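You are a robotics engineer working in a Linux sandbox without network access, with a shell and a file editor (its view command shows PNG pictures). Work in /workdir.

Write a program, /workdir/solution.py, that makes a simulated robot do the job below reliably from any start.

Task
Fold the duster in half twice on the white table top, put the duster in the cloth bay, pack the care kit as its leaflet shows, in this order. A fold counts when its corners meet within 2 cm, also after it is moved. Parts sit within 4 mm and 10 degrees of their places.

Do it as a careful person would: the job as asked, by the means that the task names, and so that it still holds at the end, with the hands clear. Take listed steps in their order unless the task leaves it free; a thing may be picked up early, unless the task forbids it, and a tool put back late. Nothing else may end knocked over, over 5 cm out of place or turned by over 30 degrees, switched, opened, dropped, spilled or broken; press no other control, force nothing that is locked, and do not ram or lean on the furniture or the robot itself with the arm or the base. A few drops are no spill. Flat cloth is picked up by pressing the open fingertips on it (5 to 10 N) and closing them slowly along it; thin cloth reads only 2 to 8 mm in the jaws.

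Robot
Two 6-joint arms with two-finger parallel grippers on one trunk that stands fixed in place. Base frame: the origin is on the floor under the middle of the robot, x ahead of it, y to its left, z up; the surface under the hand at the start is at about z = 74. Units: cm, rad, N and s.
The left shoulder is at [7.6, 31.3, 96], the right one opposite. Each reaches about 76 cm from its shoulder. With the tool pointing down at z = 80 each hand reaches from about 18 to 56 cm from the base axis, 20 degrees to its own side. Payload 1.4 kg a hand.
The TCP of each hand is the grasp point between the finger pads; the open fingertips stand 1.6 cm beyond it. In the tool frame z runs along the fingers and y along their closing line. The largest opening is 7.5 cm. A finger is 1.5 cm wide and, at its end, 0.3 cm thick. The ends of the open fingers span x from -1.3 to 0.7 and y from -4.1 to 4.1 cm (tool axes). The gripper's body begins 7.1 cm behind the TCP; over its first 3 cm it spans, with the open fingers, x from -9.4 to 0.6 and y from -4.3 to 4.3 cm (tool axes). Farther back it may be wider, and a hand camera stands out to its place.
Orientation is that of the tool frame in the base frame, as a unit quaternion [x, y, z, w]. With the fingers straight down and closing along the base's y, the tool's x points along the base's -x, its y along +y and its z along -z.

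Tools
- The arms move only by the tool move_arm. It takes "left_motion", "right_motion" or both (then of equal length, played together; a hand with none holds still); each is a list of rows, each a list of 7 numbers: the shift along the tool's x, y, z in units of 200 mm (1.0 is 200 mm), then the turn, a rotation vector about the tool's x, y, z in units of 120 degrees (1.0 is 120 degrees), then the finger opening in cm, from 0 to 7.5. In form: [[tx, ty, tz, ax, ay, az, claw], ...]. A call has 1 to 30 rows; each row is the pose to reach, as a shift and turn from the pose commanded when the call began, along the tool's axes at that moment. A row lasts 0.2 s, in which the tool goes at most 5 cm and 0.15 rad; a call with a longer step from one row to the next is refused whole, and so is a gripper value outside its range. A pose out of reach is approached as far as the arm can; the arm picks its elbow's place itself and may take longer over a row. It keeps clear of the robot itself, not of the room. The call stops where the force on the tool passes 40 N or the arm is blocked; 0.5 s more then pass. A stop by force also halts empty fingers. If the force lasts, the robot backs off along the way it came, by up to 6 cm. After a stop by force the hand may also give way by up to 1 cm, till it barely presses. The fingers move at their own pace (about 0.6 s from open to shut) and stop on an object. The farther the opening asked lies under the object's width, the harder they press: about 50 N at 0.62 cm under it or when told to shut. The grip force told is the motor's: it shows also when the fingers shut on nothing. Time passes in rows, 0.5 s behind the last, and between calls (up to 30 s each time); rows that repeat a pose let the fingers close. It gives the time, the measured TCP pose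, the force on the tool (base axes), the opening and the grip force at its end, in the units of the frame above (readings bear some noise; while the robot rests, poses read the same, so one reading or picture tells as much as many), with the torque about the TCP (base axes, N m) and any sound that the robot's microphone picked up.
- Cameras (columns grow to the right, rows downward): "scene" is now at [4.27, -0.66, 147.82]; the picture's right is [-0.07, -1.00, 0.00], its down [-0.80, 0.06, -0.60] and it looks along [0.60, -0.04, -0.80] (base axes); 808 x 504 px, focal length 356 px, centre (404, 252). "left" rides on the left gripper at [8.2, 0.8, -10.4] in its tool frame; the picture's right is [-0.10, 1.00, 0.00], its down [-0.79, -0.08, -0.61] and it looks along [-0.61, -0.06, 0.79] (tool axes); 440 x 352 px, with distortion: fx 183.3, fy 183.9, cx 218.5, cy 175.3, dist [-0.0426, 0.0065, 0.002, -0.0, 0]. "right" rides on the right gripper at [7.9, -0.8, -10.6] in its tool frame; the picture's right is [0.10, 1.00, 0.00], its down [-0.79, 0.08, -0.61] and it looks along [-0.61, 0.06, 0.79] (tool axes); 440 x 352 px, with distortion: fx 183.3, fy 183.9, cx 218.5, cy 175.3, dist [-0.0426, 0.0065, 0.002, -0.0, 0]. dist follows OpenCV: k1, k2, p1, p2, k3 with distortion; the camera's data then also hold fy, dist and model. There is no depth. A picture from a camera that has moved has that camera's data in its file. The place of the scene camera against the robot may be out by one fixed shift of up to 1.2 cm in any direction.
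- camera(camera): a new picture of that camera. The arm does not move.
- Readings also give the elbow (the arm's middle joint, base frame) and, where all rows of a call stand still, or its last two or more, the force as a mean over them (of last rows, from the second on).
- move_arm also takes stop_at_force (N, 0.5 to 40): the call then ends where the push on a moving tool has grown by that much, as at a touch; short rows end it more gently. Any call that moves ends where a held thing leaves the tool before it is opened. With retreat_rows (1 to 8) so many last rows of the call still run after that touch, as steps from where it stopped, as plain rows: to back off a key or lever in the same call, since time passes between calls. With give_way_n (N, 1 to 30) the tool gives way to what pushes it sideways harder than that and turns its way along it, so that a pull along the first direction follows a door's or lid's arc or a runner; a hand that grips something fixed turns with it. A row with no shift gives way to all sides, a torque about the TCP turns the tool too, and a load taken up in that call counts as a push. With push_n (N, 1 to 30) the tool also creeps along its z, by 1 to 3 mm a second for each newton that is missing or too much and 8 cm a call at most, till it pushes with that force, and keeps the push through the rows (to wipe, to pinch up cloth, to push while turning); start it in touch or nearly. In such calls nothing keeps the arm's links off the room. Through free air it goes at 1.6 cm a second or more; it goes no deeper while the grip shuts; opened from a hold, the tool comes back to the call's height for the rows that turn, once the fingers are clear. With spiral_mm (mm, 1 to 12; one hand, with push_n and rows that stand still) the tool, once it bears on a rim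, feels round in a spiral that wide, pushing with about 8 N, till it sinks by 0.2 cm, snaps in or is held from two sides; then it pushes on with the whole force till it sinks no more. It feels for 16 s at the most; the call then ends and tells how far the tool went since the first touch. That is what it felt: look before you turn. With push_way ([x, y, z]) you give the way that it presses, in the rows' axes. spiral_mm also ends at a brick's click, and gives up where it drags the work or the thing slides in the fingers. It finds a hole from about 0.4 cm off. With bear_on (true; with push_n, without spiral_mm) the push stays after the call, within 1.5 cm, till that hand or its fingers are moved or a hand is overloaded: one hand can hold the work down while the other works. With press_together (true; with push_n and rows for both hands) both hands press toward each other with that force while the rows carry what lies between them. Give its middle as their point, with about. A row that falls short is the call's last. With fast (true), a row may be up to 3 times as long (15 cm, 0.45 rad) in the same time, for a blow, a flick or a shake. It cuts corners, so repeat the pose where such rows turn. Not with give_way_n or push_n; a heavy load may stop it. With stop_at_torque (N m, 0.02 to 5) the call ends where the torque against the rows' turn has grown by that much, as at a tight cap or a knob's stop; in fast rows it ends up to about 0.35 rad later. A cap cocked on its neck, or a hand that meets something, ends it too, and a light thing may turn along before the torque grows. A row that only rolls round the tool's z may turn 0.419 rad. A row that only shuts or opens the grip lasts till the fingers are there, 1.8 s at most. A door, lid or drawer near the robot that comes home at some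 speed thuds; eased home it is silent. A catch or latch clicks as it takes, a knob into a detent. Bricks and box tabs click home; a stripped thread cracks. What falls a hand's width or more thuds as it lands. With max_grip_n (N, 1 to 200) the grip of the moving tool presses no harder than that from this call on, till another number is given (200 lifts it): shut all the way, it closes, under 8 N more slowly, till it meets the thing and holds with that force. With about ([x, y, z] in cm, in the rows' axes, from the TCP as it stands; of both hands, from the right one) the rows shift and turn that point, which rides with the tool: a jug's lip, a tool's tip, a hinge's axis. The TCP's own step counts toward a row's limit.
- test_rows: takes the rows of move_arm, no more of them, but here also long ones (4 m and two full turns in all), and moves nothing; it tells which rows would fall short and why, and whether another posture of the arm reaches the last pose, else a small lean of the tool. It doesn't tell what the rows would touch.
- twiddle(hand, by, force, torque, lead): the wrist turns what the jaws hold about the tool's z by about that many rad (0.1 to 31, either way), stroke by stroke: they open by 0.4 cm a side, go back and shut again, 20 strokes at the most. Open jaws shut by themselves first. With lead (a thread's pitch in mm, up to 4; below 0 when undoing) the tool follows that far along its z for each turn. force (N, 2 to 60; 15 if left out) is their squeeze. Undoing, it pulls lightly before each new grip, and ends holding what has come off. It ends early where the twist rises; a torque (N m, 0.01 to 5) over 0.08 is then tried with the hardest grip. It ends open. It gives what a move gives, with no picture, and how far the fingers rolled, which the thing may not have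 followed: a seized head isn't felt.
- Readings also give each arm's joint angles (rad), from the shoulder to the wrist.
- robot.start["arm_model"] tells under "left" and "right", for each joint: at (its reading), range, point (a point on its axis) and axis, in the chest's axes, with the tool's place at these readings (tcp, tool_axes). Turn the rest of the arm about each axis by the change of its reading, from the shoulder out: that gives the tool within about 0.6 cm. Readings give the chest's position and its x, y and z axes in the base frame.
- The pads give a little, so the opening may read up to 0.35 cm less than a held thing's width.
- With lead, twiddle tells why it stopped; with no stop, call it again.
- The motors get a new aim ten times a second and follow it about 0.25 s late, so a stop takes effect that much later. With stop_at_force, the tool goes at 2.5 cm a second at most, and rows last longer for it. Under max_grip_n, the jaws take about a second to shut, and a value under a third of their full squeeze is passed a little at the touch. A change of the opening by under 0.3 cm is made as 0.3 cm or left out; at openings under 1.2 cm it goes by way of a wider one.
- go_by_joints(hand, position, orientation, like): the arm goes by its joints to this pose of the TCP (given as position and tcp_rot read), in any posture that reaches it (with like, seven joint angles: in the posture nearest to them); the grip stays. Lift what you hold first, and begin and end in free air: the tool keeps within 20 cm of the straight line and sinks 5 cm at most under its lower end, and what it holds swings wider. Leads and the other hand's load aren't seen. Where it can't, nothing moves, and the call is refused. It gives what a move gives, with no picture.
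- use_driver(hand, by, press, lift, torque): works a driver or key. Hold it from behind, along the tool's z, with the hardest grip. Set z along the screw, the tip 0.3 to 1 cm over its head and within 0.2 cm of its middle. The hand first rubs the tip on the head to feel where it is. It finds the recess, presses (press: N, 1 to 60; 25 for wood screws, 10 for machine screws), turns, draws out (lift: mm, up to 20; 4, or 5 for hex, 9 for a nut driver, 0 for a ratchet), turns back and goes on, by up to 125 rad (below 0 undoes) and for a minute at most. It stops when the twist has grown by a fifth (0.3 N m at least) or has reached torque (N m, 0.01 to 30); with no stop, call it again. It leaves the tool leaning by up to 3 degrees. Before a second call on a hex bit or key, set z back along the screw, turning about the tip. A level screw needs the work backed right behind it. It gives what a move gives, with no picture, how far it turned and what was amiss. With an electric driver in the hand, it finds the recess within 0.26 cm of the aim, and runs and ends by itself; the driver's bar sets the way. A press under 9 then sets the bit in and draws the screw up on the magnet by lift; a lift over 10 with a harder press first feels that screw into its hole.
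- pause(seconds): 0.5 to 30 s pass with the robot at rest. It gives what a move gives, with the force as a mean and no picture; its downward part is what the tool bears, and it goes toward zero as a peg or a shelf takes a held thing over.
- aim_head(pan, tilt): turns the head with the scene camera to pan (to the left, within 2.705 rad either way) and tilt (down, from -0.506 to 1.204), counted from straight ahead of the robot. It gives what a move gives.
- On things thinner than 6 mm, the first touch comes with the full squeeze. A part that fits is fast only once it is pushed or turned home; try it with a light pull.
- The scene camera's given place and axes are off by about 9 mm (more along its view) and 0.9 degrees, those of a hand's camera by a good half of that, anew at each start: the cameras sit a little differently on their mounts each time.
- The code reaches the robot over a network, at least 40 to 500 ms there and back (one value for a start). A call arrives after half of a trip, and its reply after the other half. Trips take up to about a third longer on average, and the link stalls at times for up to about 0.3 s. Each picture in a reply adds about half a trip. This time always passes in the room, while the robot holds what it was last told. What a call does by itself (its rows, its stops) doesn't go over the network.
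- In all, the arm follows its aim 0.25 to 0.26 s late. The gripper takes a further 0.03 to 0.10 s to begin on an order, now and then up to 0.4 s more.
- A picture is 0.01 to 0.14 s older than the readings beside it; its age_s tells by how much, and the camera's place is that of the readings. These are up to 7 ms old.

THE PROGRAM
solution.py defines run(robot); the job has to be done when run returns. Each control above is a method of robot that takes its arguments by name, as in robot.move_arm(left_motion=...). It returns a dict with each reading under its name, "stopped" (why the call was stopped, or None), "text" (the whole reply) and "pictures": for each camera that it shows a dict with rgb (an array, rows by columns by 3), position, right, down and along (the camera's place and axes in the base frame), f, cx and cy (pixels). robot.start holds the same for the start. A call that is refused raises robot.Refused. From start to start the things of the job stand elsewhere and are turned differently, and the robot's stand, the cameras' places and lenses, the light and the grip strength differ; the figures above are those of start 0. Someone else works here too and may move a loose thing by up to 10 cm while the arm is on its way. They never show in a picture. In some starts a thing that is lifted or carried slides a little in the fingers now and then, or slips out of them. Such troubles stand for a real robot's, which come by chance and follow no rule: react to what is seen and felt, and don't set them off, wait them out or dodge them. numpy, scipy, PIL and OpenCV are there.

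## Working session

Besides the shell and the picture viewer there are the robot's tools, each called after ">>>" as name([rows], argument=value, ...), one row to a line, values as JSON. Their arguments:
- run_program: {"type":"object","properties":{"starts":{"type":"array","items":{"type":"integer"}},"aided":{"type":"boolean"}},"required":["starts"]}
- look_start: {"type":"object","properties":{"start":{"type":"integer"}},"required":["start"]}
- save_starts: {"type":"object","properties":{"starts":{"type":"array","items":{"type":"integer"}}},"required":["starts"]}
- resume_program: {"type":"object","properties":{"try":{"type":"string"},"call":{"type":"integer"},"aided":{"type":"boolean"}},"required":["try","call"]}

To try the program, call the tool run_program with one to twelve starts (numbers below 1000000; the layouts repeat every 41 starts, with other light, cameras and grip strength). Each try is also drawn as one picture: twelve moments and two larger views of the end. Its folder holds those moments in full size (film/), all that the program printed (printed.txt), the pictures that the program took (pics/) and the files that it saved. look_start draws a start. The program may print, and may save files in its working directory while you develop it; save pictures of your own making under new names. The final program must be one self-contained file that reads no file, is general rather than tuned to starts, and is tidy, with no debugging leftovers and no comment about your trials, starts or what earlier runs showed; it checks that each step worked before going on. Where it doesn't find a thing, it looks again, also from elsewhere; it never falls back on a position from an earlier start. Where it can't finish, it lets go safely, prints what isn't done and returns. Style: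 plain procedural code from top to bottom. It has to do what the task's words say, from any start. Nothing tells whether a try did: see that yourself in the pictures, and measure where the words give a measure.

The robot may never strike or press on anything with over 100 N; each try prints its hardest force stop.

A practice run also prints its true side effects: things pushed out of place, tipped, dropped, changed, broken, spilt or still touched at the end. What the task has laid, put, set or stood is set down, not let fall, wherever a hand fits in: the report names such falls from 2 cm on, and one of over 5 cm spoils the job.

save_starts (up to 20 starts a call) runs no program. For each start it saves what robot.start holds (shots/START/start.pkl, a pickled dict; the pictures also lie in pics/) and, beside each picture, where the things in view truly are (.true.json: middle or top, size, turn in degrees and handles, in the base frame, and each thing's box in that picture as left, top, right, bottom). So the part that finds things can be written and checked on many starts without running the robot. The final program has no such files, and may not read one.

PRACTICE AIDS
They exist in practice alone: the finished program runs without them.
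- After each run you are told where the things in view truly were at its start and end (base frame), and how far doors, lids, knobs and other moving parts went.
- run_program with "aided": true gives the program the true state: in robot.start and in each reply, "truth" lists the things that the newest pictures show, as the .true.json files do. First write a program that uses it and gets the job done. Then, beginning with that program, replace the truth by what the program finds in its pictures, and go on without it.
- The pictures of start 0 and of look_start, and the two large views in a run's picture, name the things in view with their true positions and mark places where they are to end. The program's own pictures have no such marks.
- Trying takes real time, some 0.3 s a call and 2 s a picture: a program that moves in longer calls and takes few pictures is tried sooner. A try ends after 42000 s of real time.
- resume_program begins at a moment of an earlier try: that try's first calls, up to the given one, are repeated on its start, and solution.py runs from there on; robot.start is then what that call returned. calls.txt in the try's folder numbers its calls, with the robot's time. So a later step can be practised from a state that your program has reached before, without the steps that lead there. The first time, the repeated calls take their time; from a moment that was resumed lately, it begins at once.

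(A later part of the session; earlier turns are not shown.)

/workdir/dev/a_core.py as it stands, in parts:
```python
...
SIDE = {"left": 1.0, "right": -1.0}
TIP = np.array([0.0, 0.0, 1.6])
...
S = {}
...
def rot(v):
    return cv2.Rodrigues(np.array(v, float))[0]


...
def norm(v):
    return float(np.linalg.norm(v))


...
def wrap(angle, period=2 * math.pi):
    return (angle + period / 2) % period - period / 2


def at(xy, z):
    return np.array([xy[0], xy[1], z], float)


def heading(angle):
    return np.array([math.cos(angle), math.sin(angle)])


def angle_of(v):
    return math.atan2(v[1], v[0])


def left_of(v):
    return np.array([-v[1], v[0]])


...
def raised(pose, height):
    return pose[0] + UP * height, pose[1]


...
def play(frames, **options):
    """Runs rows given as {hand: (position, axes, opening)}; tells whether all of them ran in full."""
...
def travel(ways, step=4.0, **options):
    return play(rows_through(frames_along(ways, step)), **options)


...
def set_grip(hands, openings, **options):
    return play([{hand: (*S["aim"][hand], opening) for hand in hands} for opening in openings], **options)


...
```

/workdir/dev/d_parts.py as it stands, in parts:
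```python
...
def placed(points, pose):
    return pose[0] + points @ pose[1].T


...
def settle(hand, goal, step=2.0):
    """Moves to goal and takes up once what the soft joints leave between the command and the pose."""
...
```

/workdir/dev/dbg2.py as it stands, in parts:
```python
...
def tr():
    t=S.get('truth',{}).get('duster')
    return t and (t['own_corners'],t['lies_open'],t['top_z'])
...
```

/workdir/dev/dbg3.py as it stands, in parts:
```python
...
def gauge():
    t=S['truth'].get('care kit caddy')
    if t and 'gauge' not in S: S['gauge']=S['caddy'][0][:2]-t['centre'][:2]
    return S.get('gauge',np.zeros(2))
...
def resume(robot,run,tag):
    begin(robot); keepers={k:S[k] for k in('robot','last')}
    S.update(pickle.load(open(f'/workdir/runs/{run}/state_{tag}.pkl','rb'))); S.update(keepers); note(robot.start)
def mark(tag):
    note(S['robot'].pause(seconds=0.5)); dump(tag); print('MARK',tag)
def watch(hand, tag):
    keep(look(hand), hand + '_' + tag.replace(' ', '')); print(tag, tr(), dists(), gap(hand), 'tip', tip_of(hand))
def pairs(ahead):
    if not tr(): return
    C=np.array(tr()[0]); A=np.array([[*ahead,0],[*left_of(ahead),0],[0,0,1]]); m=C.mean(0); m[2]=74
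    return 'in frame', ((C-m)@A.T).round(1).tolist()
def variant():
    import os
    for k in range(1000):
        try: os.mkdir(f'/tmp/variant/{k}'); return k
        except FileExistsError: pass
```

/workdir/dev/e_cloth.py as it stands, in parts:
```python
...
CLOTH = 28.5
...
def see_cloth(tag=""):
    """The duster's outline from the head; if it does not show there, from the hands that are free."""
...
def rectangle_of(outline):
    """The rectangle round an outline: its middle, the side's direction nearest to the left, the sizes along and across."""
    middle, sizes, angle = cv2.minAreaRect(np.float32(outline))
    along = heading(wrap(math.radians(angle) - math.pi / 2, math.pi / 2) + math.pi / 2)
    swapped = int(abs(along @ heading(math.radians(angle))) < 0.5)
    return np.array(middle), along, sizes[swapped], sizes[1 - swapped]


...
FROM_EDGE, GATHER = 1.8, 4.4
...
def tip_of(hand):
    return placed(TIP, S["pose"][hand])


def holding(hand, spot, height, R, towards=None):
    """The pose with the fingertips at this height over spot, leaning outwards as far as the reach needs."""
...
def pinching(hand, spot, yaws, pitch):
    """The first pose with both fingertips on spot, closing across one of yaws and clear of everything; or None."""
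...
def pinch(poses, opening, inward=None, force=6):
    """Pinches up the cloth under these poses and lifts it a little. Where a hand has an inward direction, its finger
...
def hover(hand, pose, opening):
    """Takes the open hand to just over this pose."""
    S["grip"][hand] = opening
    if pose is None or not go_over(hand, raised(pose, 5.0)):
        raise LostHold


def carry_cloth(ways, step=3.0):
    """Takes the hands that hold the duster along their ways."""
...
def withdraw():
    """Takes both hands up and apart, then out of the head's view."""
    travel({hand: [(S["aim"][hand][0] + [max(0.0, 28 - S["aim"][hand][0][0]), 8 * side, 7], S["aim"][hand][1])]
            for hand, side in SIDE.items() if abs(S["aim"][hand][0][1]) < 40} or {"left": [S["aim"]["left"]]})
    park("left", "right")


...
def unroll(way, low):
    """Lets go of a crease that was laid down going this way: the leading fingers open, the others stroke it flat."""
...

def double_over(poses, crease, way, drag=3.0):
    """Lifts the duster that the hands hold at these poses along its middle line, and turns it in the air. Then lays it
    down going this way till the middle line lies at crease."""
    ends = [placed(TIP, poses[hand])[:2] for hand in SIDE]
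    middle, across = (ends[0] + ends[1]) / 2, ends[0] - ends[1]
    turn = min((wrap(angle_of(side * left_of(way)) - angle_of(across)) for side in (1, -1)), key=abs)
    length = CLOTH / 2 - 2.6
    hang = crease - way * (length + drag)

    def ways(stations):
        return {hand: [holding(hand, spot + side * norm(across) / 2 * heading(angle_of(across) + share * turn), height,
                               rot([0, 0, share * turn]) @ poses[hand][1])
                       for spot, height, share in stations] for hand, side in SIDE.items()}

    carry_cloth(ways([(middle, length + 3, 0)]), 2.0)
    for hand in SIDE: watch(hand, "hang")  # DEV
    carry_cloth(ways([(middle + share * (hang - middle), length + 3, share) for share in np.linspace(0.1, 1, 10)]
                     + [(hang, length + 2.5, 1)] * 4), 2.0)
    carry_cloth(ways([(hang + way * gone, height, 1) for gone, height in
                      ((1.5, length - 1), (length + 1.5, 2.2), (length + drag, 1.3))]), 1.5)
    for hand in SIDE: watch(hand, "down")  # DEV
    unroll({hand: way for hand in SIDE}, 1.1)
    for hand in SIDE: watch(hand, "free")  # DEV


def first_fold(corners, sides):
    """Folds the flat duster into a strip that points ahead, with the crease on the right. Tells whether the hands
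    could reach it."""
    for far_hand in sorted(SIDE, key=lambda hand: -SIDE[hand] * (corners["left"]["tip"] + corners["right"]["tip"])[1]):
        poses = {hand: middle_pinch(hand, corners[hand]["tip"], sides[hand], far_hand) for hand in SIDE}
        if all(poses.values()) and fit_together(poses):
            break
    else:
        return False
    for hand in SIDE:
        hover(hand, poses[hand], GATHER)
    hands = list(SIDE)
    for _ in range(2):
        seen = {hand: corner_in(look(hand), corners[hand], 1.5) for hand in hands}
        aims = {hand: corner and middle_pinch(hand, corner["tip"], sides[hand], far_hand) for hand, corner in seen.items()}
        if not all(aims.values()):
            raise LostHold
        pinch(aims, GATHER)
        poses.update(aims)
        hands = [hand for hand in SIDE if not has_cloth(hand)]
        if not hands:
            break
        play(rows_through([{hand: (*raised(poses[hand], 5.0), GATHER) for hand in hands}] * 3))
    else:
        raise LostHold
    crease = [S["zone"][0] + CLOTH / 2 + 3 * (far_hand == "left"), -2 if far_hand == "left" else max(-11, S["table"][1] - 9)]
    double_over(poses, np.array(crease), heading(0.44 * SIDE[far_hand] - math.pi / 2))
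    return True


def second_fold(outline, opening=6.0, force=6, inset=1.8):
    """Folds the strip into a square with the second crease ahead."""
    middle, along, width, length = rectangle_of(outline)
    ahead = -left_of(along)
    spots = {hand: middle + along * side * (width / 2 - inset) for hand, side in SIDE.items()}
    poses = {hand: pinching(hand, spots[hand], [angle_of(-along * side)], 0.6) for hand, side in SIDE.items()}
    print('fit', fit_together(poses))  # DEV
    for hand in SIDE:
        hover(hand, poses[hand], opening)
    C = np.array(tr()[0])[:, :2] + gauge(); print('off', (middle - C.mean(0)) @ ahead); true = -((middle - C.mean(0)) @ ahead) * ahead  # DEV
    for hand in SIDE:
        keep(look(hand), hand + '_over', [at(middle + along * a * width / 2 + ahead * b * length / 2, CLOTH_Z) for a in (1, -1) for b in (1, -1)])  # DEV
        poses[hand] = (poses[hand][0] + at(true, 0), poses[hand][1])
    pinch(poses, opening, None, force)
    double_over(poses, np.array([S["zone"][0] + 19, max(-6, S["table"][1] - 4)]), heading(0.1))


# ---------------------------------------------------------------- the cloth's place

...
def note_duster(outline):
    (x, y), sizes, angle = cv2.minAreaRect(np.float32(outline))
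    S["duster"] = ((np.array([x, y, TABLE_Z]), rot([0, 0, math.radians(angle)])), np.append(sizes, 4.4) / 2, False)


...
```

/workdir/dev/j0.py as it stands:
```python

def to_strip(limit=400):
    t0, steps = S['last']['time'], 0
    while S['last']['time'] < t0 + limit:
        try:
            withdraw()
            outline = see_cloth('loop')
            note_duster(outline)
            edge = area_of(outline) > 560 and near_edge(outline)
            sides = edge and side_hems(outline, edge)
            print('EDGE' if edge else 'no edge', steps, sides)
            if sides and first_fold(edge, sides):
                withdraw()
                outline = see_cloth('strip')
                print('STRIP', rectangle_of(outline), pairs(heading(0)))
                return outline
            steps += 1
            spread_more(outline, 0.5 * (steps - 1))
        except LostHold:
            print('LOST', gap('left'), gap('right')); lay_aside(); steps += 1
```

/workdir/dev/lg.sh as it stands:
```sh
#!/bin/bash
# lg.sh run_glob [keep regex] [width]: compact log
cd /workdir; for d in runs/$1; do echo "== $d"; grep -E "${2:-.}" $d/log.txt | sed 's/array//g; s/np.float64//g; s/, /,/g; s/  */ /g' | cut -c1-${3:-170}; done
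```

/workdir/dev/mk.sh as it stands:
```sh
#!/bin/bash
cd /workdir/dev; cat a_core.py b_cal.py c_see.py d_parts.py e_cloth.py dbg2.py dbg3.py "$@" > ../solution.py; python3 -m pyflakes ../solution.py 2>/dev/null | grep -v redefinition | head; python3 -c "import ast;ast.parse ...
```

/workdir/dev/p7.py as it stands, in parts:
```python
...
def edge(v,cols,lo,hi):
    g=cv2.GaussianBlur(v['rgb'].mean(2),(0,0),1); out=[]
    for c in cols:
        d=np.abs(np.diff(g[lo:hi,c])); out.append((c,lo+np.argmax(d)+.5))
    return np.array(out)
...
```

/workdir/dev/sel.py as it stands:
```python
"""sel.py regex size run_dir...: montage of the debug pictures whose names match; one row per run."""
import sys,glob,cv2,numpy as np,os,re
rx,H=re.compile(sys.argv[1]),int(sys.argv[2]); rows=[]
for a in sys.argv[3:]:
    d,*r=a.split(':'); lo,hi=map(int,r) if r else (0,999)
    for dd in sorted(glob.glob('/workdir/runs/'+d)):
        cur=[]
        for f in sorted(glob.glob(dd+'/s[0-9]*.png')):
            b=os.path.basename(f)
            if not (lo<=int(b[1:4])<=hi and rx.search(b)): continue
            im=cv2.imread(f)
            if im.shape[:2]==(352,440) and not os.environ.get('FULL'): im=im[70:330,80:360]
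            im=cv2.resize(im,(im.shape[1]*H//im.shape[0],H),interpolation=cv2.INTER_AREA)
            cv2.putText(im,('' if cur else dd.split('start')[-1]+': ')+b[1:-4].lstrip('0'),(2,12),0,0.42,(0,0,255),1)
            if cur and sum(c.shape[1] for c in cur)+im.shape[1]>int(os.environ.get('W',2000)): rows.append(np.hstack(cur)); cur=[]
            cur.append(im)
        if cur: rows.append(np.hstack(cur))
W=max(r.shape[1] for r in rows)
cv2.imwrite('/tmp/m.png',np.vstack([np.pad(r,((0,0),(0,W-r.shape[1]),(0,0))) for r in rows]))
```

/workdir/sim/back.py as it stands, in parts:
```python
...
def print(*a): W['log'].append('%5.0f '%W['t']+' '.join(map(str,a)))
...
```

View /tmp/m.png

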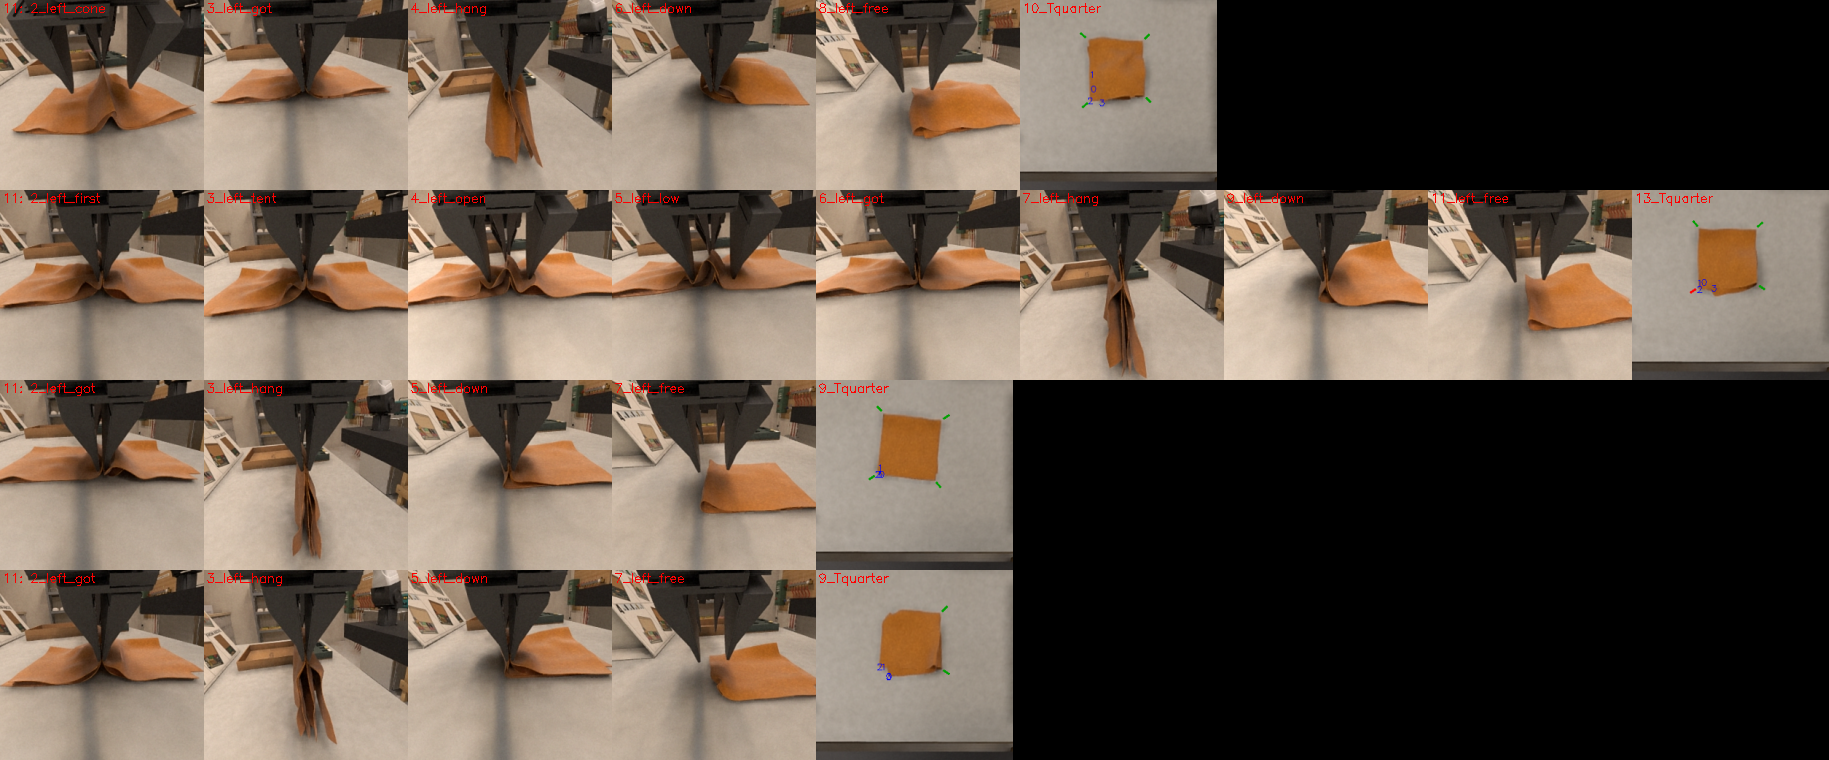

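```bash
cd /workdir; dev/lg.sh '05[57]*' 'cone|hang|down \(|free' 200 | awk 'NR%1==0' | uniq -w 40; FULL=1 W=1800 python3 dev/sel.py 'cone|hang|down' 352 '055*' '057*'
```

```text
== runs/055_start11
 545.8 cone ([[53.9,-5.1,74.4],[53.4,-4.6,74.5],[28.4,-2.4,75.4],[28.1,-2.3,74.1]],0.41,80.1) [0.7,25.1,1.3,26.0,25.7,25.4] 6.06 tip [40.58 -2.28 80.12]
 565.8 hang ([[41.4,-1.2,77.1],[41.6,-0.4,78.6],[38.6,1.0,78.5],[39.2,-1.3,77.4]],0.11,92.1) [1.7,3.3,2.6,2.2,3.8,2.8] 0.27 tip [40.4 -2.04 88.39]
 565.8 hang ([[41.5,-1.1,77.2],[41.8,-0.4,78.6],[38.6,1.1,78.6],[39.2,-1.2,77.4]],0.11,92.1) [1.6,3.5,2.7,2.3,3.9,3.0] 0.21 tip [ 39.14 -13.73 88.53]
 574.7 down ([[41.7,0.2,74.2],[45.2,0.1,74.1],[38.6,2.1,74.1],[37.7,-1.1,74.1]],0.19,79.9) [3.5,6.9,3.3,4.2,3.6,7.6] 0.27 tip [47.16 -0.43 76.05]
 580.0 free ([[41.7,-0.5,74.2],[45.3,-0.1,74.1],[38.7,0.3,74.1],[38.1,-2.7,74.3]],0.24,77.0) [3.6,6.6,3.1,4.2,3.1,7.7] 2.82 tip [51.92 -0.24 80.41]
== runs/057_start11
 542.9 hang ([[42.1,4.1,74.8],[44.8,3.7,75.4],[41.3,5.2,75.8],[41.8,4.1,74.9]],0.08,89.8) [2.8,3.8,1.5,0.3,1.7,3.1] 0.48 tip [41.17 3.24 88.54]
 542.9 hang ([[42.6,4.0,74.8],[44.7,3.8,75.4],[41.3,5.1,75.8],[42.3,4.0,74.9]],0.07,89.8) [2.2,3.7,1.7,0.3,2.0,2.5] 0.21 tip [39.64 -8.23 88.42]
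 551.6 down ([[36.7,1.5,74.1],[38.7,1.7,74.1],[37.1,2.8,74.5],[36.8,1.9,74.1]],0.23,77.4) [2.0,2.0,1.0,0.4,1.4,1.9] 0.48 tip [47.22 0.21 76. ]
 557.0 free ([[40.3,1.6,74.1],[42.0,1.8,74.1],[40.3,2.6,74.7],[40.4,2.0,74.1]],0.26,75.8) [1.7,2.0,0.9,0.4,1.2,1.6] 2.85 tip [52.14 0.61 80.2 ]
```

View /tmp/m.png

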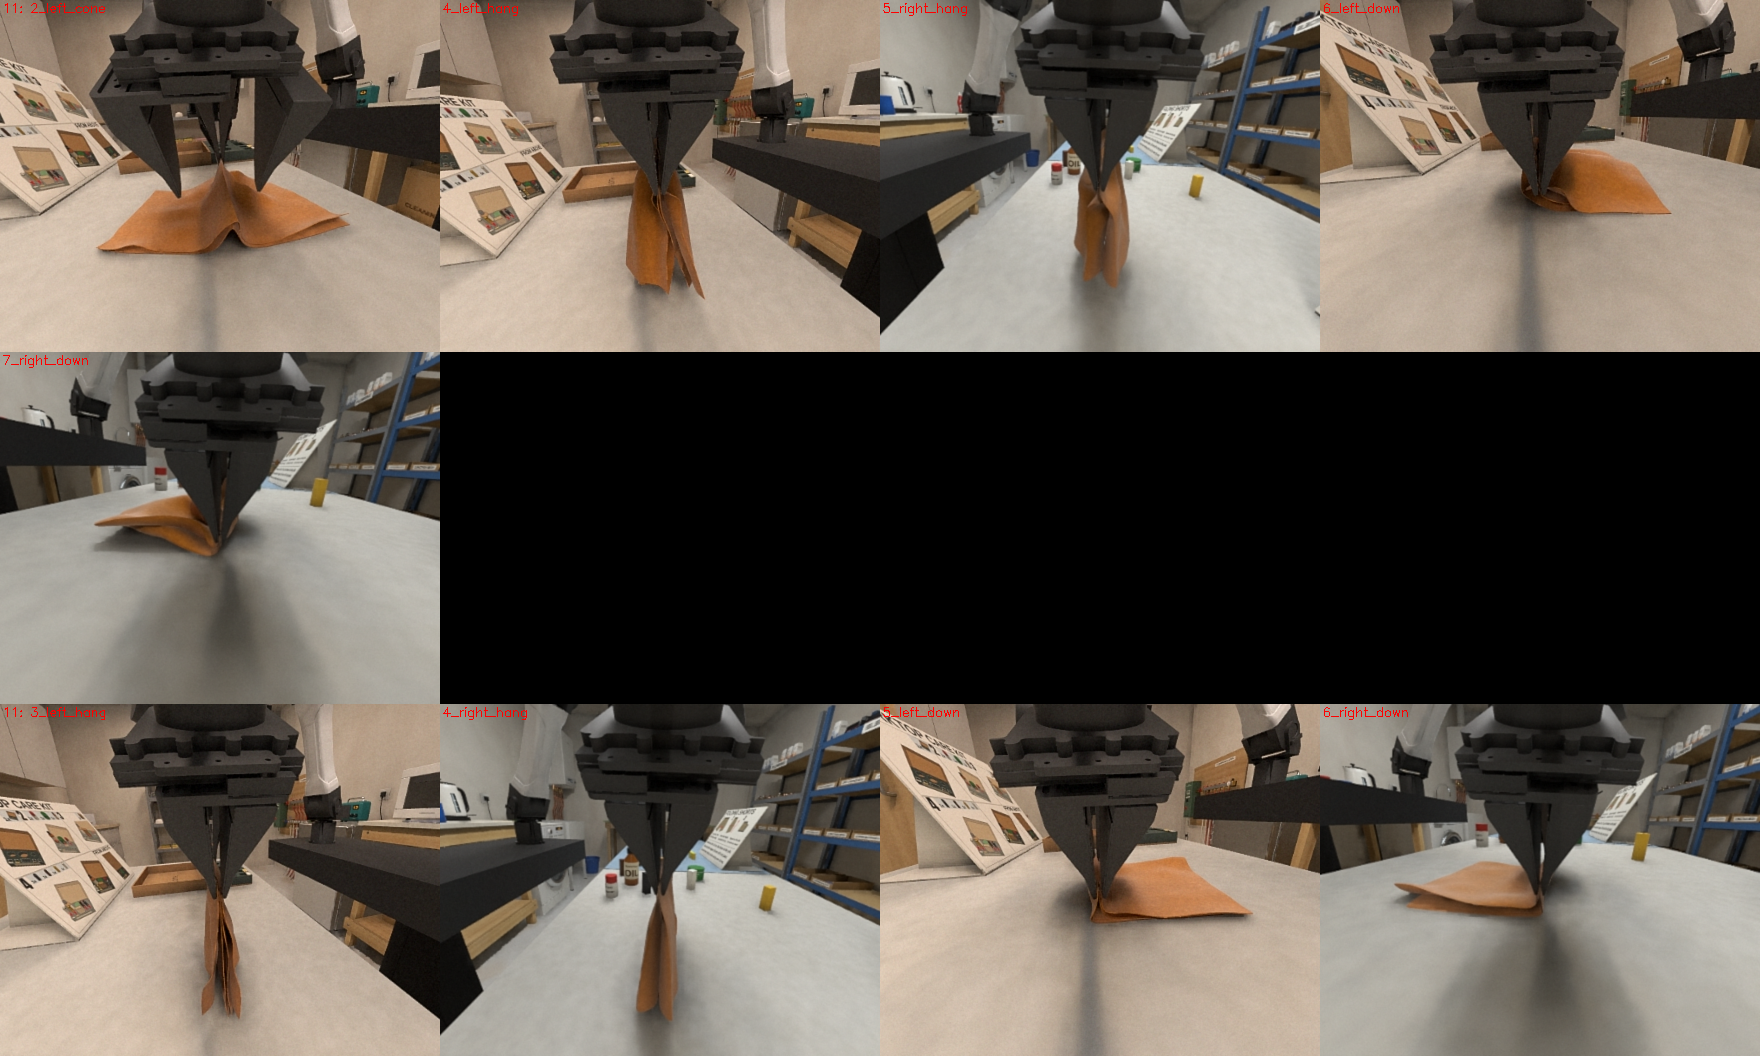

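```bash
cd /workdir
python3 - <<'E'
s=open('dev/e_cloth.py').read()
a=s.index('def double_over('); b=s.index('def first_fold(')
s=s[:a]+'''def double_over(poses, crease, way, drag):
    """Lifts the duster that the hands hold at these poses along its middle line, draws it taut and turns it in the
    air. Then lays it down going this way, dragging it by drag, till the middle line lies at crease."""
    ends = [placed(TIP, poses[hand])[:2] for hand in SIDE]
    middle, across, span = (ends[0] + ends[1]) / 2, ends[0] - ends[1], norm(ends[0] - ends[1])
    turn = min((wrap(angle_of(side * left_of(way)) - angle_of(across)) for side in (1, -1)), key=abs)
    length = CLOTH / 2 - 2
    hang = crease - way * (length + drag)

    def ways(stations):
        return {hand: [holding(hand, spot + side * span / 2 * heading(angle_of(across) + share * turn), height,
                               rot([0, 0, share * turn]) @ poses[hand][1])
                       for spot, height, share in stations] for hand, side in SIDE.items()}

    carry_cloth(ways([(middle, 5, 0), (middle, length + 3, 0)]), 2.0)
    for _ in range(6):
        print("   span %.2f %.2f" % (span, norm(tip_of("left") - tip_of("right"))), [S["last"][h + "_ft_force"] for h in SIDE])  # DEV
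        if span - norm(tip_of("left") - tip_of("right")) > 0.7:
            break
        span += 0.7
        carry_cloth(ways([(middle, length + 3, 0)]))
    for hand in SIDE: watch(hand, "hang")  # DEV
    carry_cloth(ways([(middle + share * (hang - middle), length + 3, share) for share in np.linspace(0.1, 1, 10)]
                     + [(hang, length + 2.5, 1)] * 4), 2.0)
    stations = ((1.5, length - 0.5), (0.7 * drag, length - 2), (length + drag - 2.5, 2.5), (length + drag, 1.5))
    carry_cloth(ways([(hang + way * gone, height, 1) for gone, height in stations]), 1.5)
    for hand in SIDE: watch(hand, "down")  # DEV
    unroll({hand: way for hand in SIDE}, 1.2)
    for hand in SIDE: watch(hand, "free")  # DEV


'''+s[b:]
s=s.replace("heading(0.44 * SIDE[far_hand] - math.pi / 2))","heading(0.44 * SIDE[far_hand] - math.pi / 2), 4)")
a=s.index('def second_fold('); b=s.index("# ---------------------------------------------------------------- the cloth's place")
s=s[:a]+'''def second_fold(outline, toward=True, low=0.6):
    """Folds the strip into a square. Lifting the first crease at its middle raises a ridge in both layers, which the
    left hand takes at the open edge."""
    middle, along, width, length = rectangle_of(outline)
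    ahead, (x, y) = -left_of(along), ((outline - middle) @ np.column_stack([-left_of(along), along])).T
    middle = middle + ahead * sum(np.median(x[(np.abs(y) < 4) & (x * end > 0)]) for end in (1, -1)) / 2
    C = np.array(tr()[0])[:, :2] + gauge(); print('off', (middle - C.mean(0)) @ ahead)  # DEV
    spots = {"left": middle + along * (width / 2 - 2.0), "right": middle - along * (width / 2 - 1.4)}
    poses = {hand: pinching(hand, spots[hand], [angle_of(-along * side)], 0.6) for hand, side in SIDE.items()}
    hover("right", poses["right"], GATHER)
    hover("left", poses["left"], 5.0)
    pinch({"right": poses["right"]}, GATHER)
    settle("right", (poses["right"][0] + at(along * 1.0, 5.0), poses["right"][1]))
    watch("left", "cone")  # DEV
    settle("left", raised(poses["left"], low))
    print("low", tip_of("left") - placed(TIP, poses["left"]))  # DEV
    set_grip(["left"], [4.4, 3.8, 3.2, 2.6, 2.0, 1.4, 0.8, 0, 0])
    watch("left", "got")  # DEV
    crease = np.array([S["zone"][0] + (4 if toward else 21), max(-6, S["table"][1] - 4)])
    double_over(poses, crease, heading(math.pi if toward else 0), 7)


'''+s[b:]
open('dev/e_cloth.py','w').write(s)
E
cat > dev/j4.py <<'E'

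def run(robot):
    resume(robot, '053_start11', 'strip')
    args = [(True, 0.6), (False, 0.9)][variant()]; print('VARIANT', args)
    outline = see_cloth('strip'); note_duster(outline)
    second_fold(outline, *args)
    withdraw()
    outline = see_cloth('quarter'); print('QUARTER', rectangle_of(outline), pairs(heading(0)))
    mark('quarter')
E
rm -rf /tmp/variant/*; dev/mk.sh j0.py j4.py
```

```text
(no output)
```

>>> resume_program(try="053_start11", call=340, aided=true)

```text
start 11: the program ran to its end; ended at 582 s after 44 calls; force stops 0; side effects: none; picture: runs/059_start11/film.png
truly, at the start (base frame, cm): duster middle [52.4, -10.5, 76.5], its own corners [[47.9, -13.5, 74.1], [56.0, -19.0, 74.1], [47.2, -16.3, 78.2], [48.5, 1.3, 74.1]], 22% lying open; white table top top [56.0, -12.0, 74.0], turned -90.0 degrees; cloth bay top [49.5, -44.5, 74.4], turned -90.0 degrees; worktop oil bottle middle [30.3, 18.4, 79.6], turned 161.0 degrees; green beeswax tin middle [56.3, 16.6, 76.3], turned 119.0 degrees; touch up pot middle [37.6, 0.8, 76.9], turned 123.0 degrees; cork block middle [27.1, 9.8, 77.7], turned 121.0 degrees; brown filler stick middle [44.5, 14.9, 77.0], turned -80.0 degrees; white filler stick middle [51.9, 28.7, 77.0], turned 129.0 degrees; black filler stick middle [38.8, 24.9, 77.0], turned -58.0 degrees; yellow filler stick middle [68.0, 16.4, 77.0], turned -164.0 degrees; care kit caddy middle [43.1, -44.5, 75.7], turned -90.0 degrees; folded shorts middle [41.0, 68.8, 76.4], turned -89.0 degrees; folded shorts middle [40.4, 67.9, 74.8], turned -91.0 degrees
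truly, at the end (base frame, cm): duster middle [32.3, -5.2, 74.5], its own corners [[39.6, 1.6, 74.6], [37.6, 2.4, 74.6], [36.2, 3.6, 74.1], [39.0, 1.5, 74.2]], 28% lying open; white table top top [56.0, -12.0, 74.0], turned -90.0 degrees; cloth bay top [49.5, -44.5, 74.4], turned -90.0 degrees; worktop oil bottle middle [33.9, 32.2, 79.6], turned -168.0 degrees; green beeswax tin middle [55.3, 38.3, 76.3], turned 143.0 degrees; touch up pot middle [30.0, 22.2, 76.9], turned 148.0 degrees; cork block middle [43.9, 38.2, 77.7], turned -167.0 degrees; brown filler stick middle [29.9, 40.3, 77.0], turned -65.0 degrees; white filler stick middle [51.9, 28.7, 77.0], turned 129.0 degrees; black filler stick middle [38.8, 24.9, 77.0], turned -58.0 degrees; yellow filler stick middle [68.0, 16.4, 77.0], turned -164.0 degrees; care kit caddy middle [43.1, -44.5, 75.7], turned -90.0 degrees; folded shorts middle [41.0, 68.8, 76.4], turned -89.0 degrees; folded shorts middle [40.4, 67.9, 74.8], turned -91.0 degrees
```

>>> resume_program(try="053_start11", call=340, aided=true)

```text
start 11: the program ran to its end; ended at 580 s after 41 calls; force stops 0; side effects: none; picture: runs/060_start11/film.png
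truly, at the start (base frame, cm): duster middle [52.4, -10.5, 76.5], its own corners [[47.9, -13.5, 74.1], [56.0, -19.0, 74.1], [47.2, -16.3, 78.2], [48.5, 1.3, 74.1]], 22% lying open; white table top top [56.0, -12.0, 74.0], turned -90.0 degrees; cloth bay top [49.5, -44.5, 74.4], turned -90.0 degrees; worktop oil bottle middle [30.3, 18.4, 79.6], turned 161.0 degrees; green beeswax tin middle [56.3, 16.6, 76.3], turned 119.0 degrees; touch up pot middle [37.6, 0.8, 76.9], turned 123.0 degrees; cork block middle [27.1, 9.8, 77.7], turned 121.0 degrees; brown filler stick middle [44.5, 14.9, 77.0], turned -80.0 degrees; white filler stick middle [51.9, 28.7, 77.0], turned 129.0 degrees; black filler stick middle [38.8, 24.9, 77.0], turned -58.0 degrees; yellow filler stick middle [68.0, 16.4, 77.0], turned -164.0 degrees; care kit caddy middle [43.1, -44.5, 75.7], turned -90.0 degrees; folded shorts middle [41.0, 68.8, 76.4], turned -89.0 degrees; folded shorts middle [40.4, 67.9, 74.8], turned -91.0 degrees
truly, at the end (base frame, cm): duster middle [43.5, -6.1, 74.7], its own corners [[35.7, -0.4, 74.1], [41.9, -2.4, 74.1], [35.8, 0.3, 75.0], [35.5, -0.8, 74.3]], 26% lying open; white table top top [56.0, -12.0, 74.0], turned -90.0 degrees; cloth bay top [49.5, -44.5, 74.4], turned -90.0 degrees; worktop oil bottle middle [33.9, 32.2, 79.6], turned -168.0 degrees; green beeswax tin middle [55.3, 38.3, 76.3], turned 143.0 degrees; touch up pot middle [30.0, 22.2, 76.9], turned 148.0 degrees; cork block middle [43.9, 38.2, 77.7], turned -167.0 degrees; brown filler stick middle [29.9, 40.3, 77.0], turned -65.0 degrees; white filler stick middle [51.9, 28.7, 77.0], turned 129.0 degrees; black filler stick middle [38.8, 24.9, 77.0], turned -58.0 degrees; yellow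 filler stick middle [68.0, 16.4, 77.0], turned -164.0 degrees; care kit caddy middle [43.1, -44.5, 75.7], turned -90.0 degrees; folded shorts middle [41.0, 68.8, 76.4], turned -89.0 degrees; folded shorts middle [40.4, 67.9, 74.8], turned -91.0 degrees
```

```bash
cd /workdir; for r in 059 060; do dev/lg.sh "$r*" 'VARI|off|pinch|got|cone|low|span|hang|QUARTER|PLAY|down \(' 200 | uniq -w 40; done; W=2000 python3 dev/sel.py 'left|right_hang|quarter' 240 '059*' '060*'
```

```text
== runs/059_start11
 510.4 VARIANT (True,0.6)
 510.4 off 0.022155509445948643
 545.0 pinch right [ 39.02 -13.5 ] down [0.07 0.01 0.19] got [0.25 0.16 0.17] gap 0.21 (3,([-12.1, 14.8]))
 546.1 cone ([[55.1,-5.2,74.4],[54.7,-4.8,74.5],[27.9,-1.4,75.2],[27.9,-1.7,74.1]],0.44,80.5) [0.6,27.0,1.1,27.4,27.5,27.0] 5.04 tip [40.52 -2.11 80.13]
 548.9 low [ 0.01 -0.02 0.48]
 552.9 PLAY stopped in row 7 (left hand): the held thing left the tool; the commanded pose is now the measured one []
 552.9 got ([[54.2,-4.3,74.5],[52.4,-2.7,74.7],[30.6,0.3,74.6],[29.5,-0.7,74.1]],0.4,80.5) [2.4,22.0,1.6,25.0,24.0,23.0] 0.72 tip [40.48 -2.07 74.87]
 555.8 span 11.59 11.26 [[-0.7,-0.4,-1.6],[0.9,1.3,-0.7]]
 556.8 span 12.29 11.44 [[0.0,-0.2,-1.1],[-0.6,1.2,-0.2]]
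 556.8 hang ([[39.9,-0.9,76.0],[41.9,-0.4,78.4],[36.8,0.7,78.8],[38.7,-0.6,76.7]],0.08,92.1) [3.2,5.2,3.1,1.4,4.5,3.6] 0.27 tip [40.34 -1.96 88.82]
 556.8 hang ([[39.8,-0.8,76.0],[41.9,-0.4,78.4],[36.8,0.8,78.8],[38.7,-0.6,76.7]],0.08,92.1) [3.2,5.3,3.2,1.3,4.4,3.6] 0.21 tip [ 39.03 -13.32 89.25]
 565.5 down ([[43.0,1.6,74.5],[40.9,2.6,74.8],[39.5,3.5,74.1],[42.4,1.5,74.2]],0.23,79.4) [2.3,1.8,3.5,0.7,4.0,2.0] 0.27 tip [29.74 -0.63 76.2 ]
 580.1 QUARTER (([31.31,-5.2 ]),([-0.12, 0.99]),16.218612670898438,15.516655921936035) ('in frame',[[1.5,-0.7,0.6],[-0.5,0.1,0.6],[-1.9,1.3,0.1],[0.9,-0.8,0.2]])
== runs/060_start11
 510.4 VARIANT (False,0.9)
 510.4 off 0.022155509445948643
 539.3 pinch right [ 39.02 -13.5 ] down [-0.03 -0.05 0.2 ] got [0.13 0.17 0.19] gap 0.21 (3,([-12.1, 14.7]))
 541.4 cone ([[55.1,-5.2,74.4],[54.7,-4.7,74.5],[27.9,-1.6,75.2],[27.9,-1.8,74.1]],0.43,80.6) [0.6,27.0,1.1,27.4,27.4,27.0] 5.04 tip [40.6 -2.25 80.21]
 544.1 low [0.05 0.03 0.85]
 549.5 got ([[52.1,-2.8,74.3],[52.1,-2.9,74.8],[28.9,-1.1,75.2],[28.9,-1.4,74.1]],0.38,80.6) [0.5,23.3,1.1,23.2,23.3,23.3] 0.36 tip [40.3 -2.06 75.08]
 552.5 span 11.59 11.20 [[-1.6,0.6,-0.9],[-1.1,0.7,-0.9]]
 553.5 span 12.29 11.42 [[0.5,-1.9,-1.0],[-0.4,0.7,0.0]]
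 553.5 hang ([[39.1,-1.9,76.5],[41.3,-0.9,78.9],[36.1,0.9,78.7],[36.9,-1.3,77.4]],0.1,91.9) [3.4,5.5,2.7,2.5,4.7,4.7] 0.36 tip [40.36 -1.99 89.41]
 553.5 hang ([[39.1,-1.9,76.5],[41.5,-0.9,78.9],[36.2,0.9,78.7],[36.9,-1.3,77.4]],0.1,91.9) [3.5,5.6,2.6,2.5,4.6,4.9] 0.21 tip [ 39.16 -13.35 89.42]
 562.3 down ([[35.0,0.1,74.1],[41.7,-2.2,74.0],[34.8,1.6,74.1],[34.4,-0.1,74.2]],0.23,78.8) [7.1,7.9,1.7,0.6,1.5,7.6] 0.36 tip [45.97 -0.36 76.23]
 577.7 QUARTER (([42.98,-6.4 ]),([-0.08, 1. ]),14.7522554397583,15.793377876281738) ('in frame',[[-1.5,0.4,0.1],[4.7,-1.6,0.1],[-1.4,1.1,1.0],[-1.7,0.0,0.3]])
```

View /tmp/m.png

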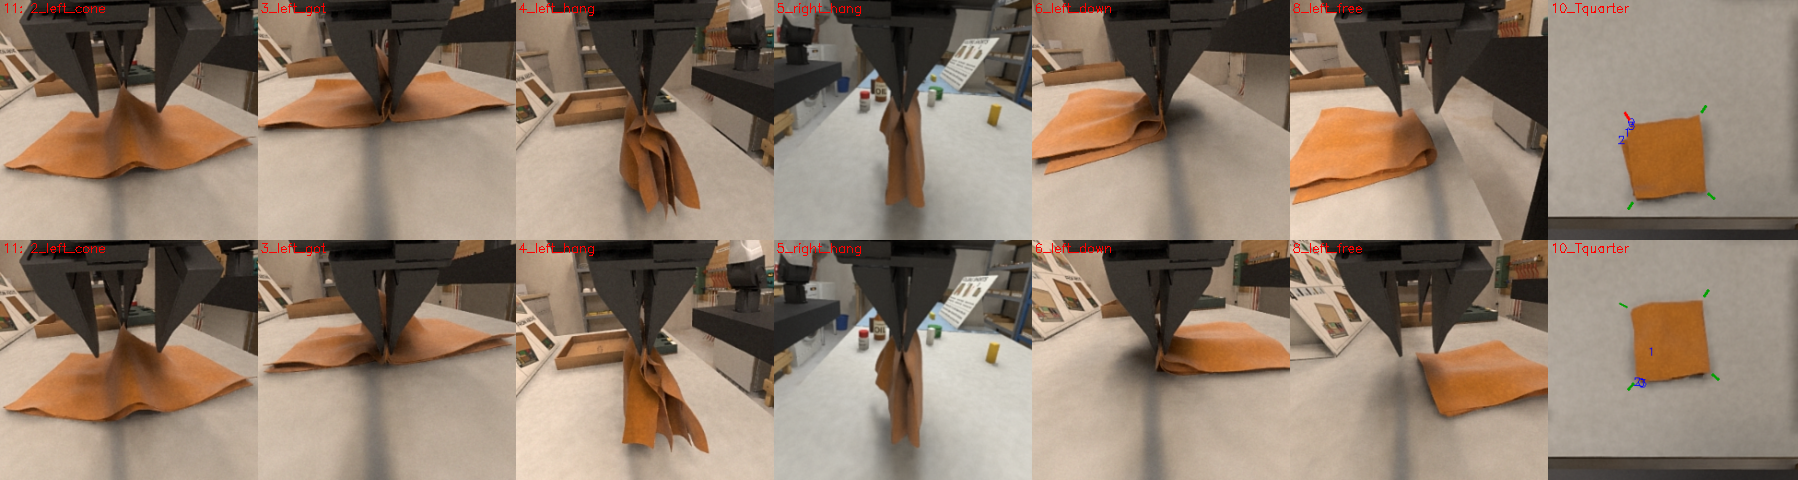

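```bash
cd /workdir
python3 - <<'E'
s=open('dev/e_cloth.py').read()
s=s.replace("def double_over(poses, crease, way, drag):","def double_over(poses, crease, way, drag, tilt=0.6):")
s=s.replace('''                               rot([0, 0, share * turn]) @ poses[hand][1])
                       for spot, height, share in stations] for hand, side in SIDE.items()}

    carry_cloth(ways([(middle, 5, 0), (middle, length + 3, 0)]), 2.0)''','''                               rot(at(left_of(way) * lean, 0)) @ rot([0, 0, share * turn]) @ poses[hand][1])
                       for spot, height, share, lean in stations] for hand, side in SIDE.items()}

    carry_cloth(ways([(middle, 5, 0, 0), (middle, length + 3, 0, 0)]), 2.0)''')
s=s.replace("carry_cloth(ways([(middle, length + 3, 0)]))","carry_cloth(ways([(middle, length + 3, 0, 0)]))")
s=s.replace('''length + 3, share) for share in np.linspace(0.1, 1, 10)]
                     + [(hang, length + 2.5, 1)] * 4), 2.0)''','''length + 3, share, 0) for share in np.linspace(0.1, 1, 10)]
                     + [(hang, length + 2.5, 1, 0)] * 4), 2.0)''')
s=s.replace('''    stations = ((1.5, length - 0.5), (0.7 * drag, length - 2), (length + drag - 2.5, 2.5), (length + drag, 1.5))
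    carry_cloth(ways([(hang + way * gone, height, 1) for gone, height in stations]), 1.5)
    for hand in SIDE: watch(hand, "down")  # DEV
    unroll({hand: way for hand in SIDE}, 1.2)''','''    stations = ((1.5, length - 0.5, 0), (0.6 * drag, length - 2, 0), (length + drag - 3.5, 2.2, tilt), (length + drag, 1.2, tilt))
    carry_cloth(ways([(hang + way * gone, height, 1, lean) for gone, height, lean in stations]), 1.5)
    for hand in SIDE: watch(hand, "down")  # DEV
    slip_off(way)''')
s=s.replace('''def double_over(''','''def slip_off(way):
    """Lets go of a crease that was laid down going this way: the upper fingers open, then the lower ones slide out."""
    start = dict(S["aim"])
    upper = {hand: R[:, 1] * np.sign(R[:2, 1] @ -way) for hand, (_, R) in start.items()}
    steps = [(opening, 0, 0) for opening in (0.7, 1.4, 2.0, 2.0)] + [(2.0, ahead, 0.25 * ahead) for ahead in (0.7, 1.4, 2.1, 2.8, 3.5)]
    play([{hand: (p + upper[hand] * opening / 2 + at(way * ahead, up), R, opening) for hand, (p, R) in start.items()}
          for opening, ahead, up in steps])
    travel({hand: [raised(S["aim"][hand], 6.0)] for hand in SIDE}, 2.5)


def double_over(''')
a=s.index('def second_fold('); b=s.index("# ---------------------------------------------------------------- the cloth's place")
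s=s[:a]+'''def second_fold(outline, toward=True, opening=4.6, force=8, ratio=2.0, tilt=0.6):
    """Folds the strip into a square. The hands slide sideways as they pinch, so that the lower layer comes along."""
    middle, along, width, length = rectangle_of(outline)
    ahead, (x, y) = -left_of(along), ((outline - middle) @ np.column_stack([-left_of(along), along])).T
    middle = middle + ahead * sum(np.median(x[(np.abs(y) < 4) & (x * end > 0)]) for end in (1, -1)) / 2
    C = np.array(tr()[0])[:, :2] + gauge(); print('off', (middle - C.mean(0)) @ ahead)  # DEV
    poses = {hand: pinching(hand, middle + along * side * (width / 2 - FROM_EDGE), [angle_of(-along * side)], 0.6)
             for hand, side in SIDE.items()}
    for hand in SIDE:
        hover(hand, poses[hand], opening)
    pinch(poses, opening, {hand: along * ratio * (1 + 0.2 * side) for hand, side in SIDE.items()}, force)
    watch("left", "got")  # DEV
    poses = {hand: (p + at(along * ratio * opening * 0.4, 0), R) for hand, (p, R) in poses.items()}
    crease = np.array([S["zone"][0] + (4 if toward else 21), max(-6, S["table"][1] - 4)])
    double_over(poses, crease, heading(math.pi if toward else 0), 7, tilt)


'''+s[b:]
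open('dev/e_cloth.py','w').write(s)
E
cat > dev/j4.py <<'E'

def run(robot):
    resume(robot, '053_start11', 'strip')
    args = [(False, 4.6, 8, 2.0, 0.6), (True, 4.6, 6, 2.0, 0.5), (False, 5.4, 6, 1.6, 0.7)][variant()]; print('VARIANT', args)
    outline = see_cloth('strip'); note_duster(outline)
    second_fold(outline, *args)
    withdraw()
    outline = see_cloth('quarter'); print('QUARTER', rectangle_of(outline), pairs(heading(0)))
    mark('quarter')
E
rm -rf /tmp/variant/*; dev/mk.sh j0.py j4.py
```

```text
(no output)
```

>>> resume_program(try="053_start11", call=340, aided=true)

```text
start 11: the program ran to its end; ended at 568 s after 35 calls; force stops 0; side effects: none; picture: runs/061_start11/film.png
truly, at the start (base frame, cm): duster middle [52.4, -10.5, 76.5], its own corners [[47.9, -13.5, 74.1], [56.0, -19.0, 74.1], [47.2, -16.3, 78.2], [48.5, 1.3, 74.1]], 22% lying open; white table top top [56.0, -12.0, 74.0], turned -90.0 degrees; cloth bay top [49.5, -44.5, 74.4], turned -90.0 degrees; worktop oil bottle middle [30.3, 18.4, 79.6], turned 161.0 degrees; green beeswax tin middle [56.3, 16.6, 76.3], turned 119.0 degrees; touch up pot middle [37.6, 0.8, 76.9], turned 123.0 degrees; cork block middle [27.1, 9.8, 77.7], turned 121.0 degrees; brown filler stick middle [44.5, 14.9, 77.0], turned -80.0 degrees; white filler stick middle [51.9, 28.7, 77.0], turned 129.0 degrees; black filler stick middle [38.8, 24.9, 77.0], turned -58.0 degrees; yellow filler stick middle [68.0, 16.4, 77.0], turned -164.0 degrees; care kit caddy middle [43.1, -44.5, 75.7], turned -90.0 degrees; folded shorts middle [41.0, 68.8, 76.4], turned -89.0 degrees; folded shorts middle [40.4, 67.9, 74.8], turned -91.0 degrees
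truly, at the end (base frame, cm): duster middle [40.2, -6.9, 74.7], its own corners [[31.3, -3.9, 74.1], [34.4, 0.8, 74.1], [34.3, 1.6, 74.2], [31.1, -4.2, 74.1]], 29% lying open; white table top top [56.0, -12.0, 74.0], turned -90.0 degrees; cloth bay top [49.5, -44.5, 74.4], turned -90.0 degrees; worktop oil bottle middle [33.9, 32.2, 79.6], turned -168.0 degrees; green beeswax tin middle [55.3, 38.3, 76.3], turned 143.0 degrees; touch up pot middle [30.0, 22.2, 76.9], turned 148.0 degrees; cork block middle [43.9, 38.2, 77.7], turned -167.0 degrees; brown filler stick middle [29.9, 40.3, 77.0], turned -65.0 degrees; white filler stick middle [51.9, 28.7, 77.0], turned 129.0 degrees; black filler stick middle [38.8, 24.9, 77.0], turned -58.0 degrees; yellow filler stick middle [68.0, 16.4, 77.0], turned -164.0 degrees; care kit caddy middle [43.1, -44.5, 75.7], turned -90.0 degrees; folded shorts middle [41.0, 68.8, 76.4], turned -89.0 degrees; folded shorts middle [40.4, 67.9, 74.8], turned -91.0 degrees
```

>>> resume_program(try="053_start11", call=340, aided=true)

```text
start 11: the program ran to its end; ended at 567 s after 36 calls; force stops 0; side effects: none; picture: runs/062_start11/film.png
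truly, at the start (base frame, cm): duster middle [52.4, -10.5, 76.5], its own corners [[47.9, -13.5, 74.1], [56.0, -19.0, 74.1], [47.2, -16.3, 78.2], [48.5, 1.3, 74.1]], 22% lying open; white table top top [56.0, -12.0, 74.0], turned -90.0 degrees; cloth bay top [49.5, -44.5, 74.4], turned -90.0 degrees; worktop oil bottle middle [30.3, 18.4, 79.6], turned 161.0 degrees; green beeswax tin middle [56.3, 16.6, 76.3], turned 119.0 degrees; touch up pot middle [37.6, 0.8, 76.9], turned 123.0 degrees; cork block middle [27.1, 9.8, 77.7], turned 121.0 degrees; brown filler stick middle [44.5, 14.9, 77.0], turned -80.0 degrees; white filler stick middle [51.9, 28.7, 77.0], turned 129.0 degrees; black filler stick middle [38.8, 24.9, 77.0], turned -58.0 degrees; yellow filler stick middle [68.0, 16.4, 77.0], turned -164.0 degrees; care kit caddy middle [43.1, -44.5, 75.7], turned -90.0 degrees; folded shorts middle [41.0, 68.8, 76.4], turned -89.0 degrees; folded shorts middle [40.4, 67.9, 74.8], turned -91.0 degrees
truly, at the end (base frame, cm): duster middle [37.9, -9.3, 75.3], its own corners [[48.3, -10.7, 74.4], [43.4, -0.2, 74.7], [43.4, 0.3, 74.1], [37.8, -11.8, 74.0]], 31% lying open; white table top top [56.0, -12.0, 74.0], turned -90.0 degrees; cloth bay top [49.5, -44.5, 74.4], turned -90.0 degrees; worktop oil bottle middle [33.9, 32.2, 79.6], turned -168.0 degrees; green beeswax tin middle [55.3, 38.3, 76.3], turned 143.0 degrees; touch up pot middle [30.0, 22.2, 76.9], turned 148.0 degrees; cork block middle [43.9, 38.2, 77.7], turned -167.0 degrees; brown filler stick middle [29.9, 40.3, 77.0], turned -65.0 degrees; white filler stick middle [51.9, 28.7, 77.0], turned 129.0 degrees; black filler stick middle [38.8, 24.9, 77.0], turned -58.0 degrees; yellow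 filler stick middle [68.0, 16.4, 77.0], turned -164.0 degrees; care kit caddy middle [43.1, -44.5, 75.7], turned -90.0 degrees; folded shorts middle [41.0, 68.8, 76.4], turned -89.0 degrees; folded shorts middle [40.4, 67.9, 74.8], turned -91.0 degrees
```

>>> resume_program(try="053_start11", call=340, aided=true)

```text
start 11: the program ran to its end; ended at 567 s after 34 calls; force stops 0; side effects: none; picture: runs/063_start11/film.png
truly, at the start (base frame, cm): duster middle [52.4, -10.5, 76.5], its own corners [[47.9, -13.5, 74.1], [56.0, -19.0, 74.1], [47.2, -16.3, 78.2], [48.5, 1.3, 74.1]], 22% lying open; white table top top [56.0, -12.0, 74.0], turned -90.0 degrees; cloth bay top [49.5, -44.5, 74.4], turned -90.0 degrees; worktop oil bottle middle [30.3, 18.4, 79.6], turned 161.0 degrees; green beeswax tin middle [56.3, 16.6, 76.3], turned 119.0 degrees; touch up pot middle [37.6, 0.8, 76.9], turned 123.0 degrees; cork block middle [27.1, 9.8, 77.7], turned 121.0 degrees; brown filler stick middle [44.5, 14.9, 77.0], turned -80.0 degrees; white filler stick middle [51.9, 28.7, 77.0], turned 129.0 degrees; black filler stick middle [38.8, 24.9, 77.0], turned -58.0 degrees; yellow filler stick middle [68.0, 16.4, 77.0], turned -164.0 degrees; care kit caddy middle [43.1, -44.5, 75.7], turned -90.0 degrees; folded shorts middle [41.0, 68.8, 76.4], turned -89.0 degrees; folded shorts middle [40.4, 67.9, 74.8], turned -91.0 degrees
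truly, at the end (base frame, cm): duster middle [40.5, -6.7, 74.4], its own corners [[30.4, -4.9, 74.1], [34.5, 0.9, 74.1], [36.5, 3.3, 74.4], [30.5, -4.9, 74.2]], 31% lying open; white table top top [56.0, -12.0, 74.0], turned -90.0 degrees; cloth bay top [49.5, -44.5, 74.4], turned -90.0 degrees; worktop oil bottle middle [33.9, 32.2, 79.6], turned -168.0 degrees; green beeswax tin middle [55.3, 38.3, 76.3], turned 143.0 degrees; touch up pot middle [30.0, 22.2, 76.9], turned 148.0 degrees; cork block middle [43.9, 38.2, 77.7], turned -167.0 degrees; brown filler stick middle [29.9, 40.3, 77.0], turned -65.0 degrees; white filler stick middle [51.9, 28.7, 77.0], turned 129.0 degrees; black filler stick middle [38.8, 24.9, 77.0], turned -58.0 degrees; yellow filler stick middle [68.0, 16.4, 77.0], turned -164.0 degrees; care kit caddy middle [43.1, -44.5, 75.7], turned -90.0 degrees; folded shorts middle [41.0, 68.8, 76.4], turned -89.0 degrees; folded shorts middle [40.4, 67.9, 74.8], turned -91.0 degrees
```

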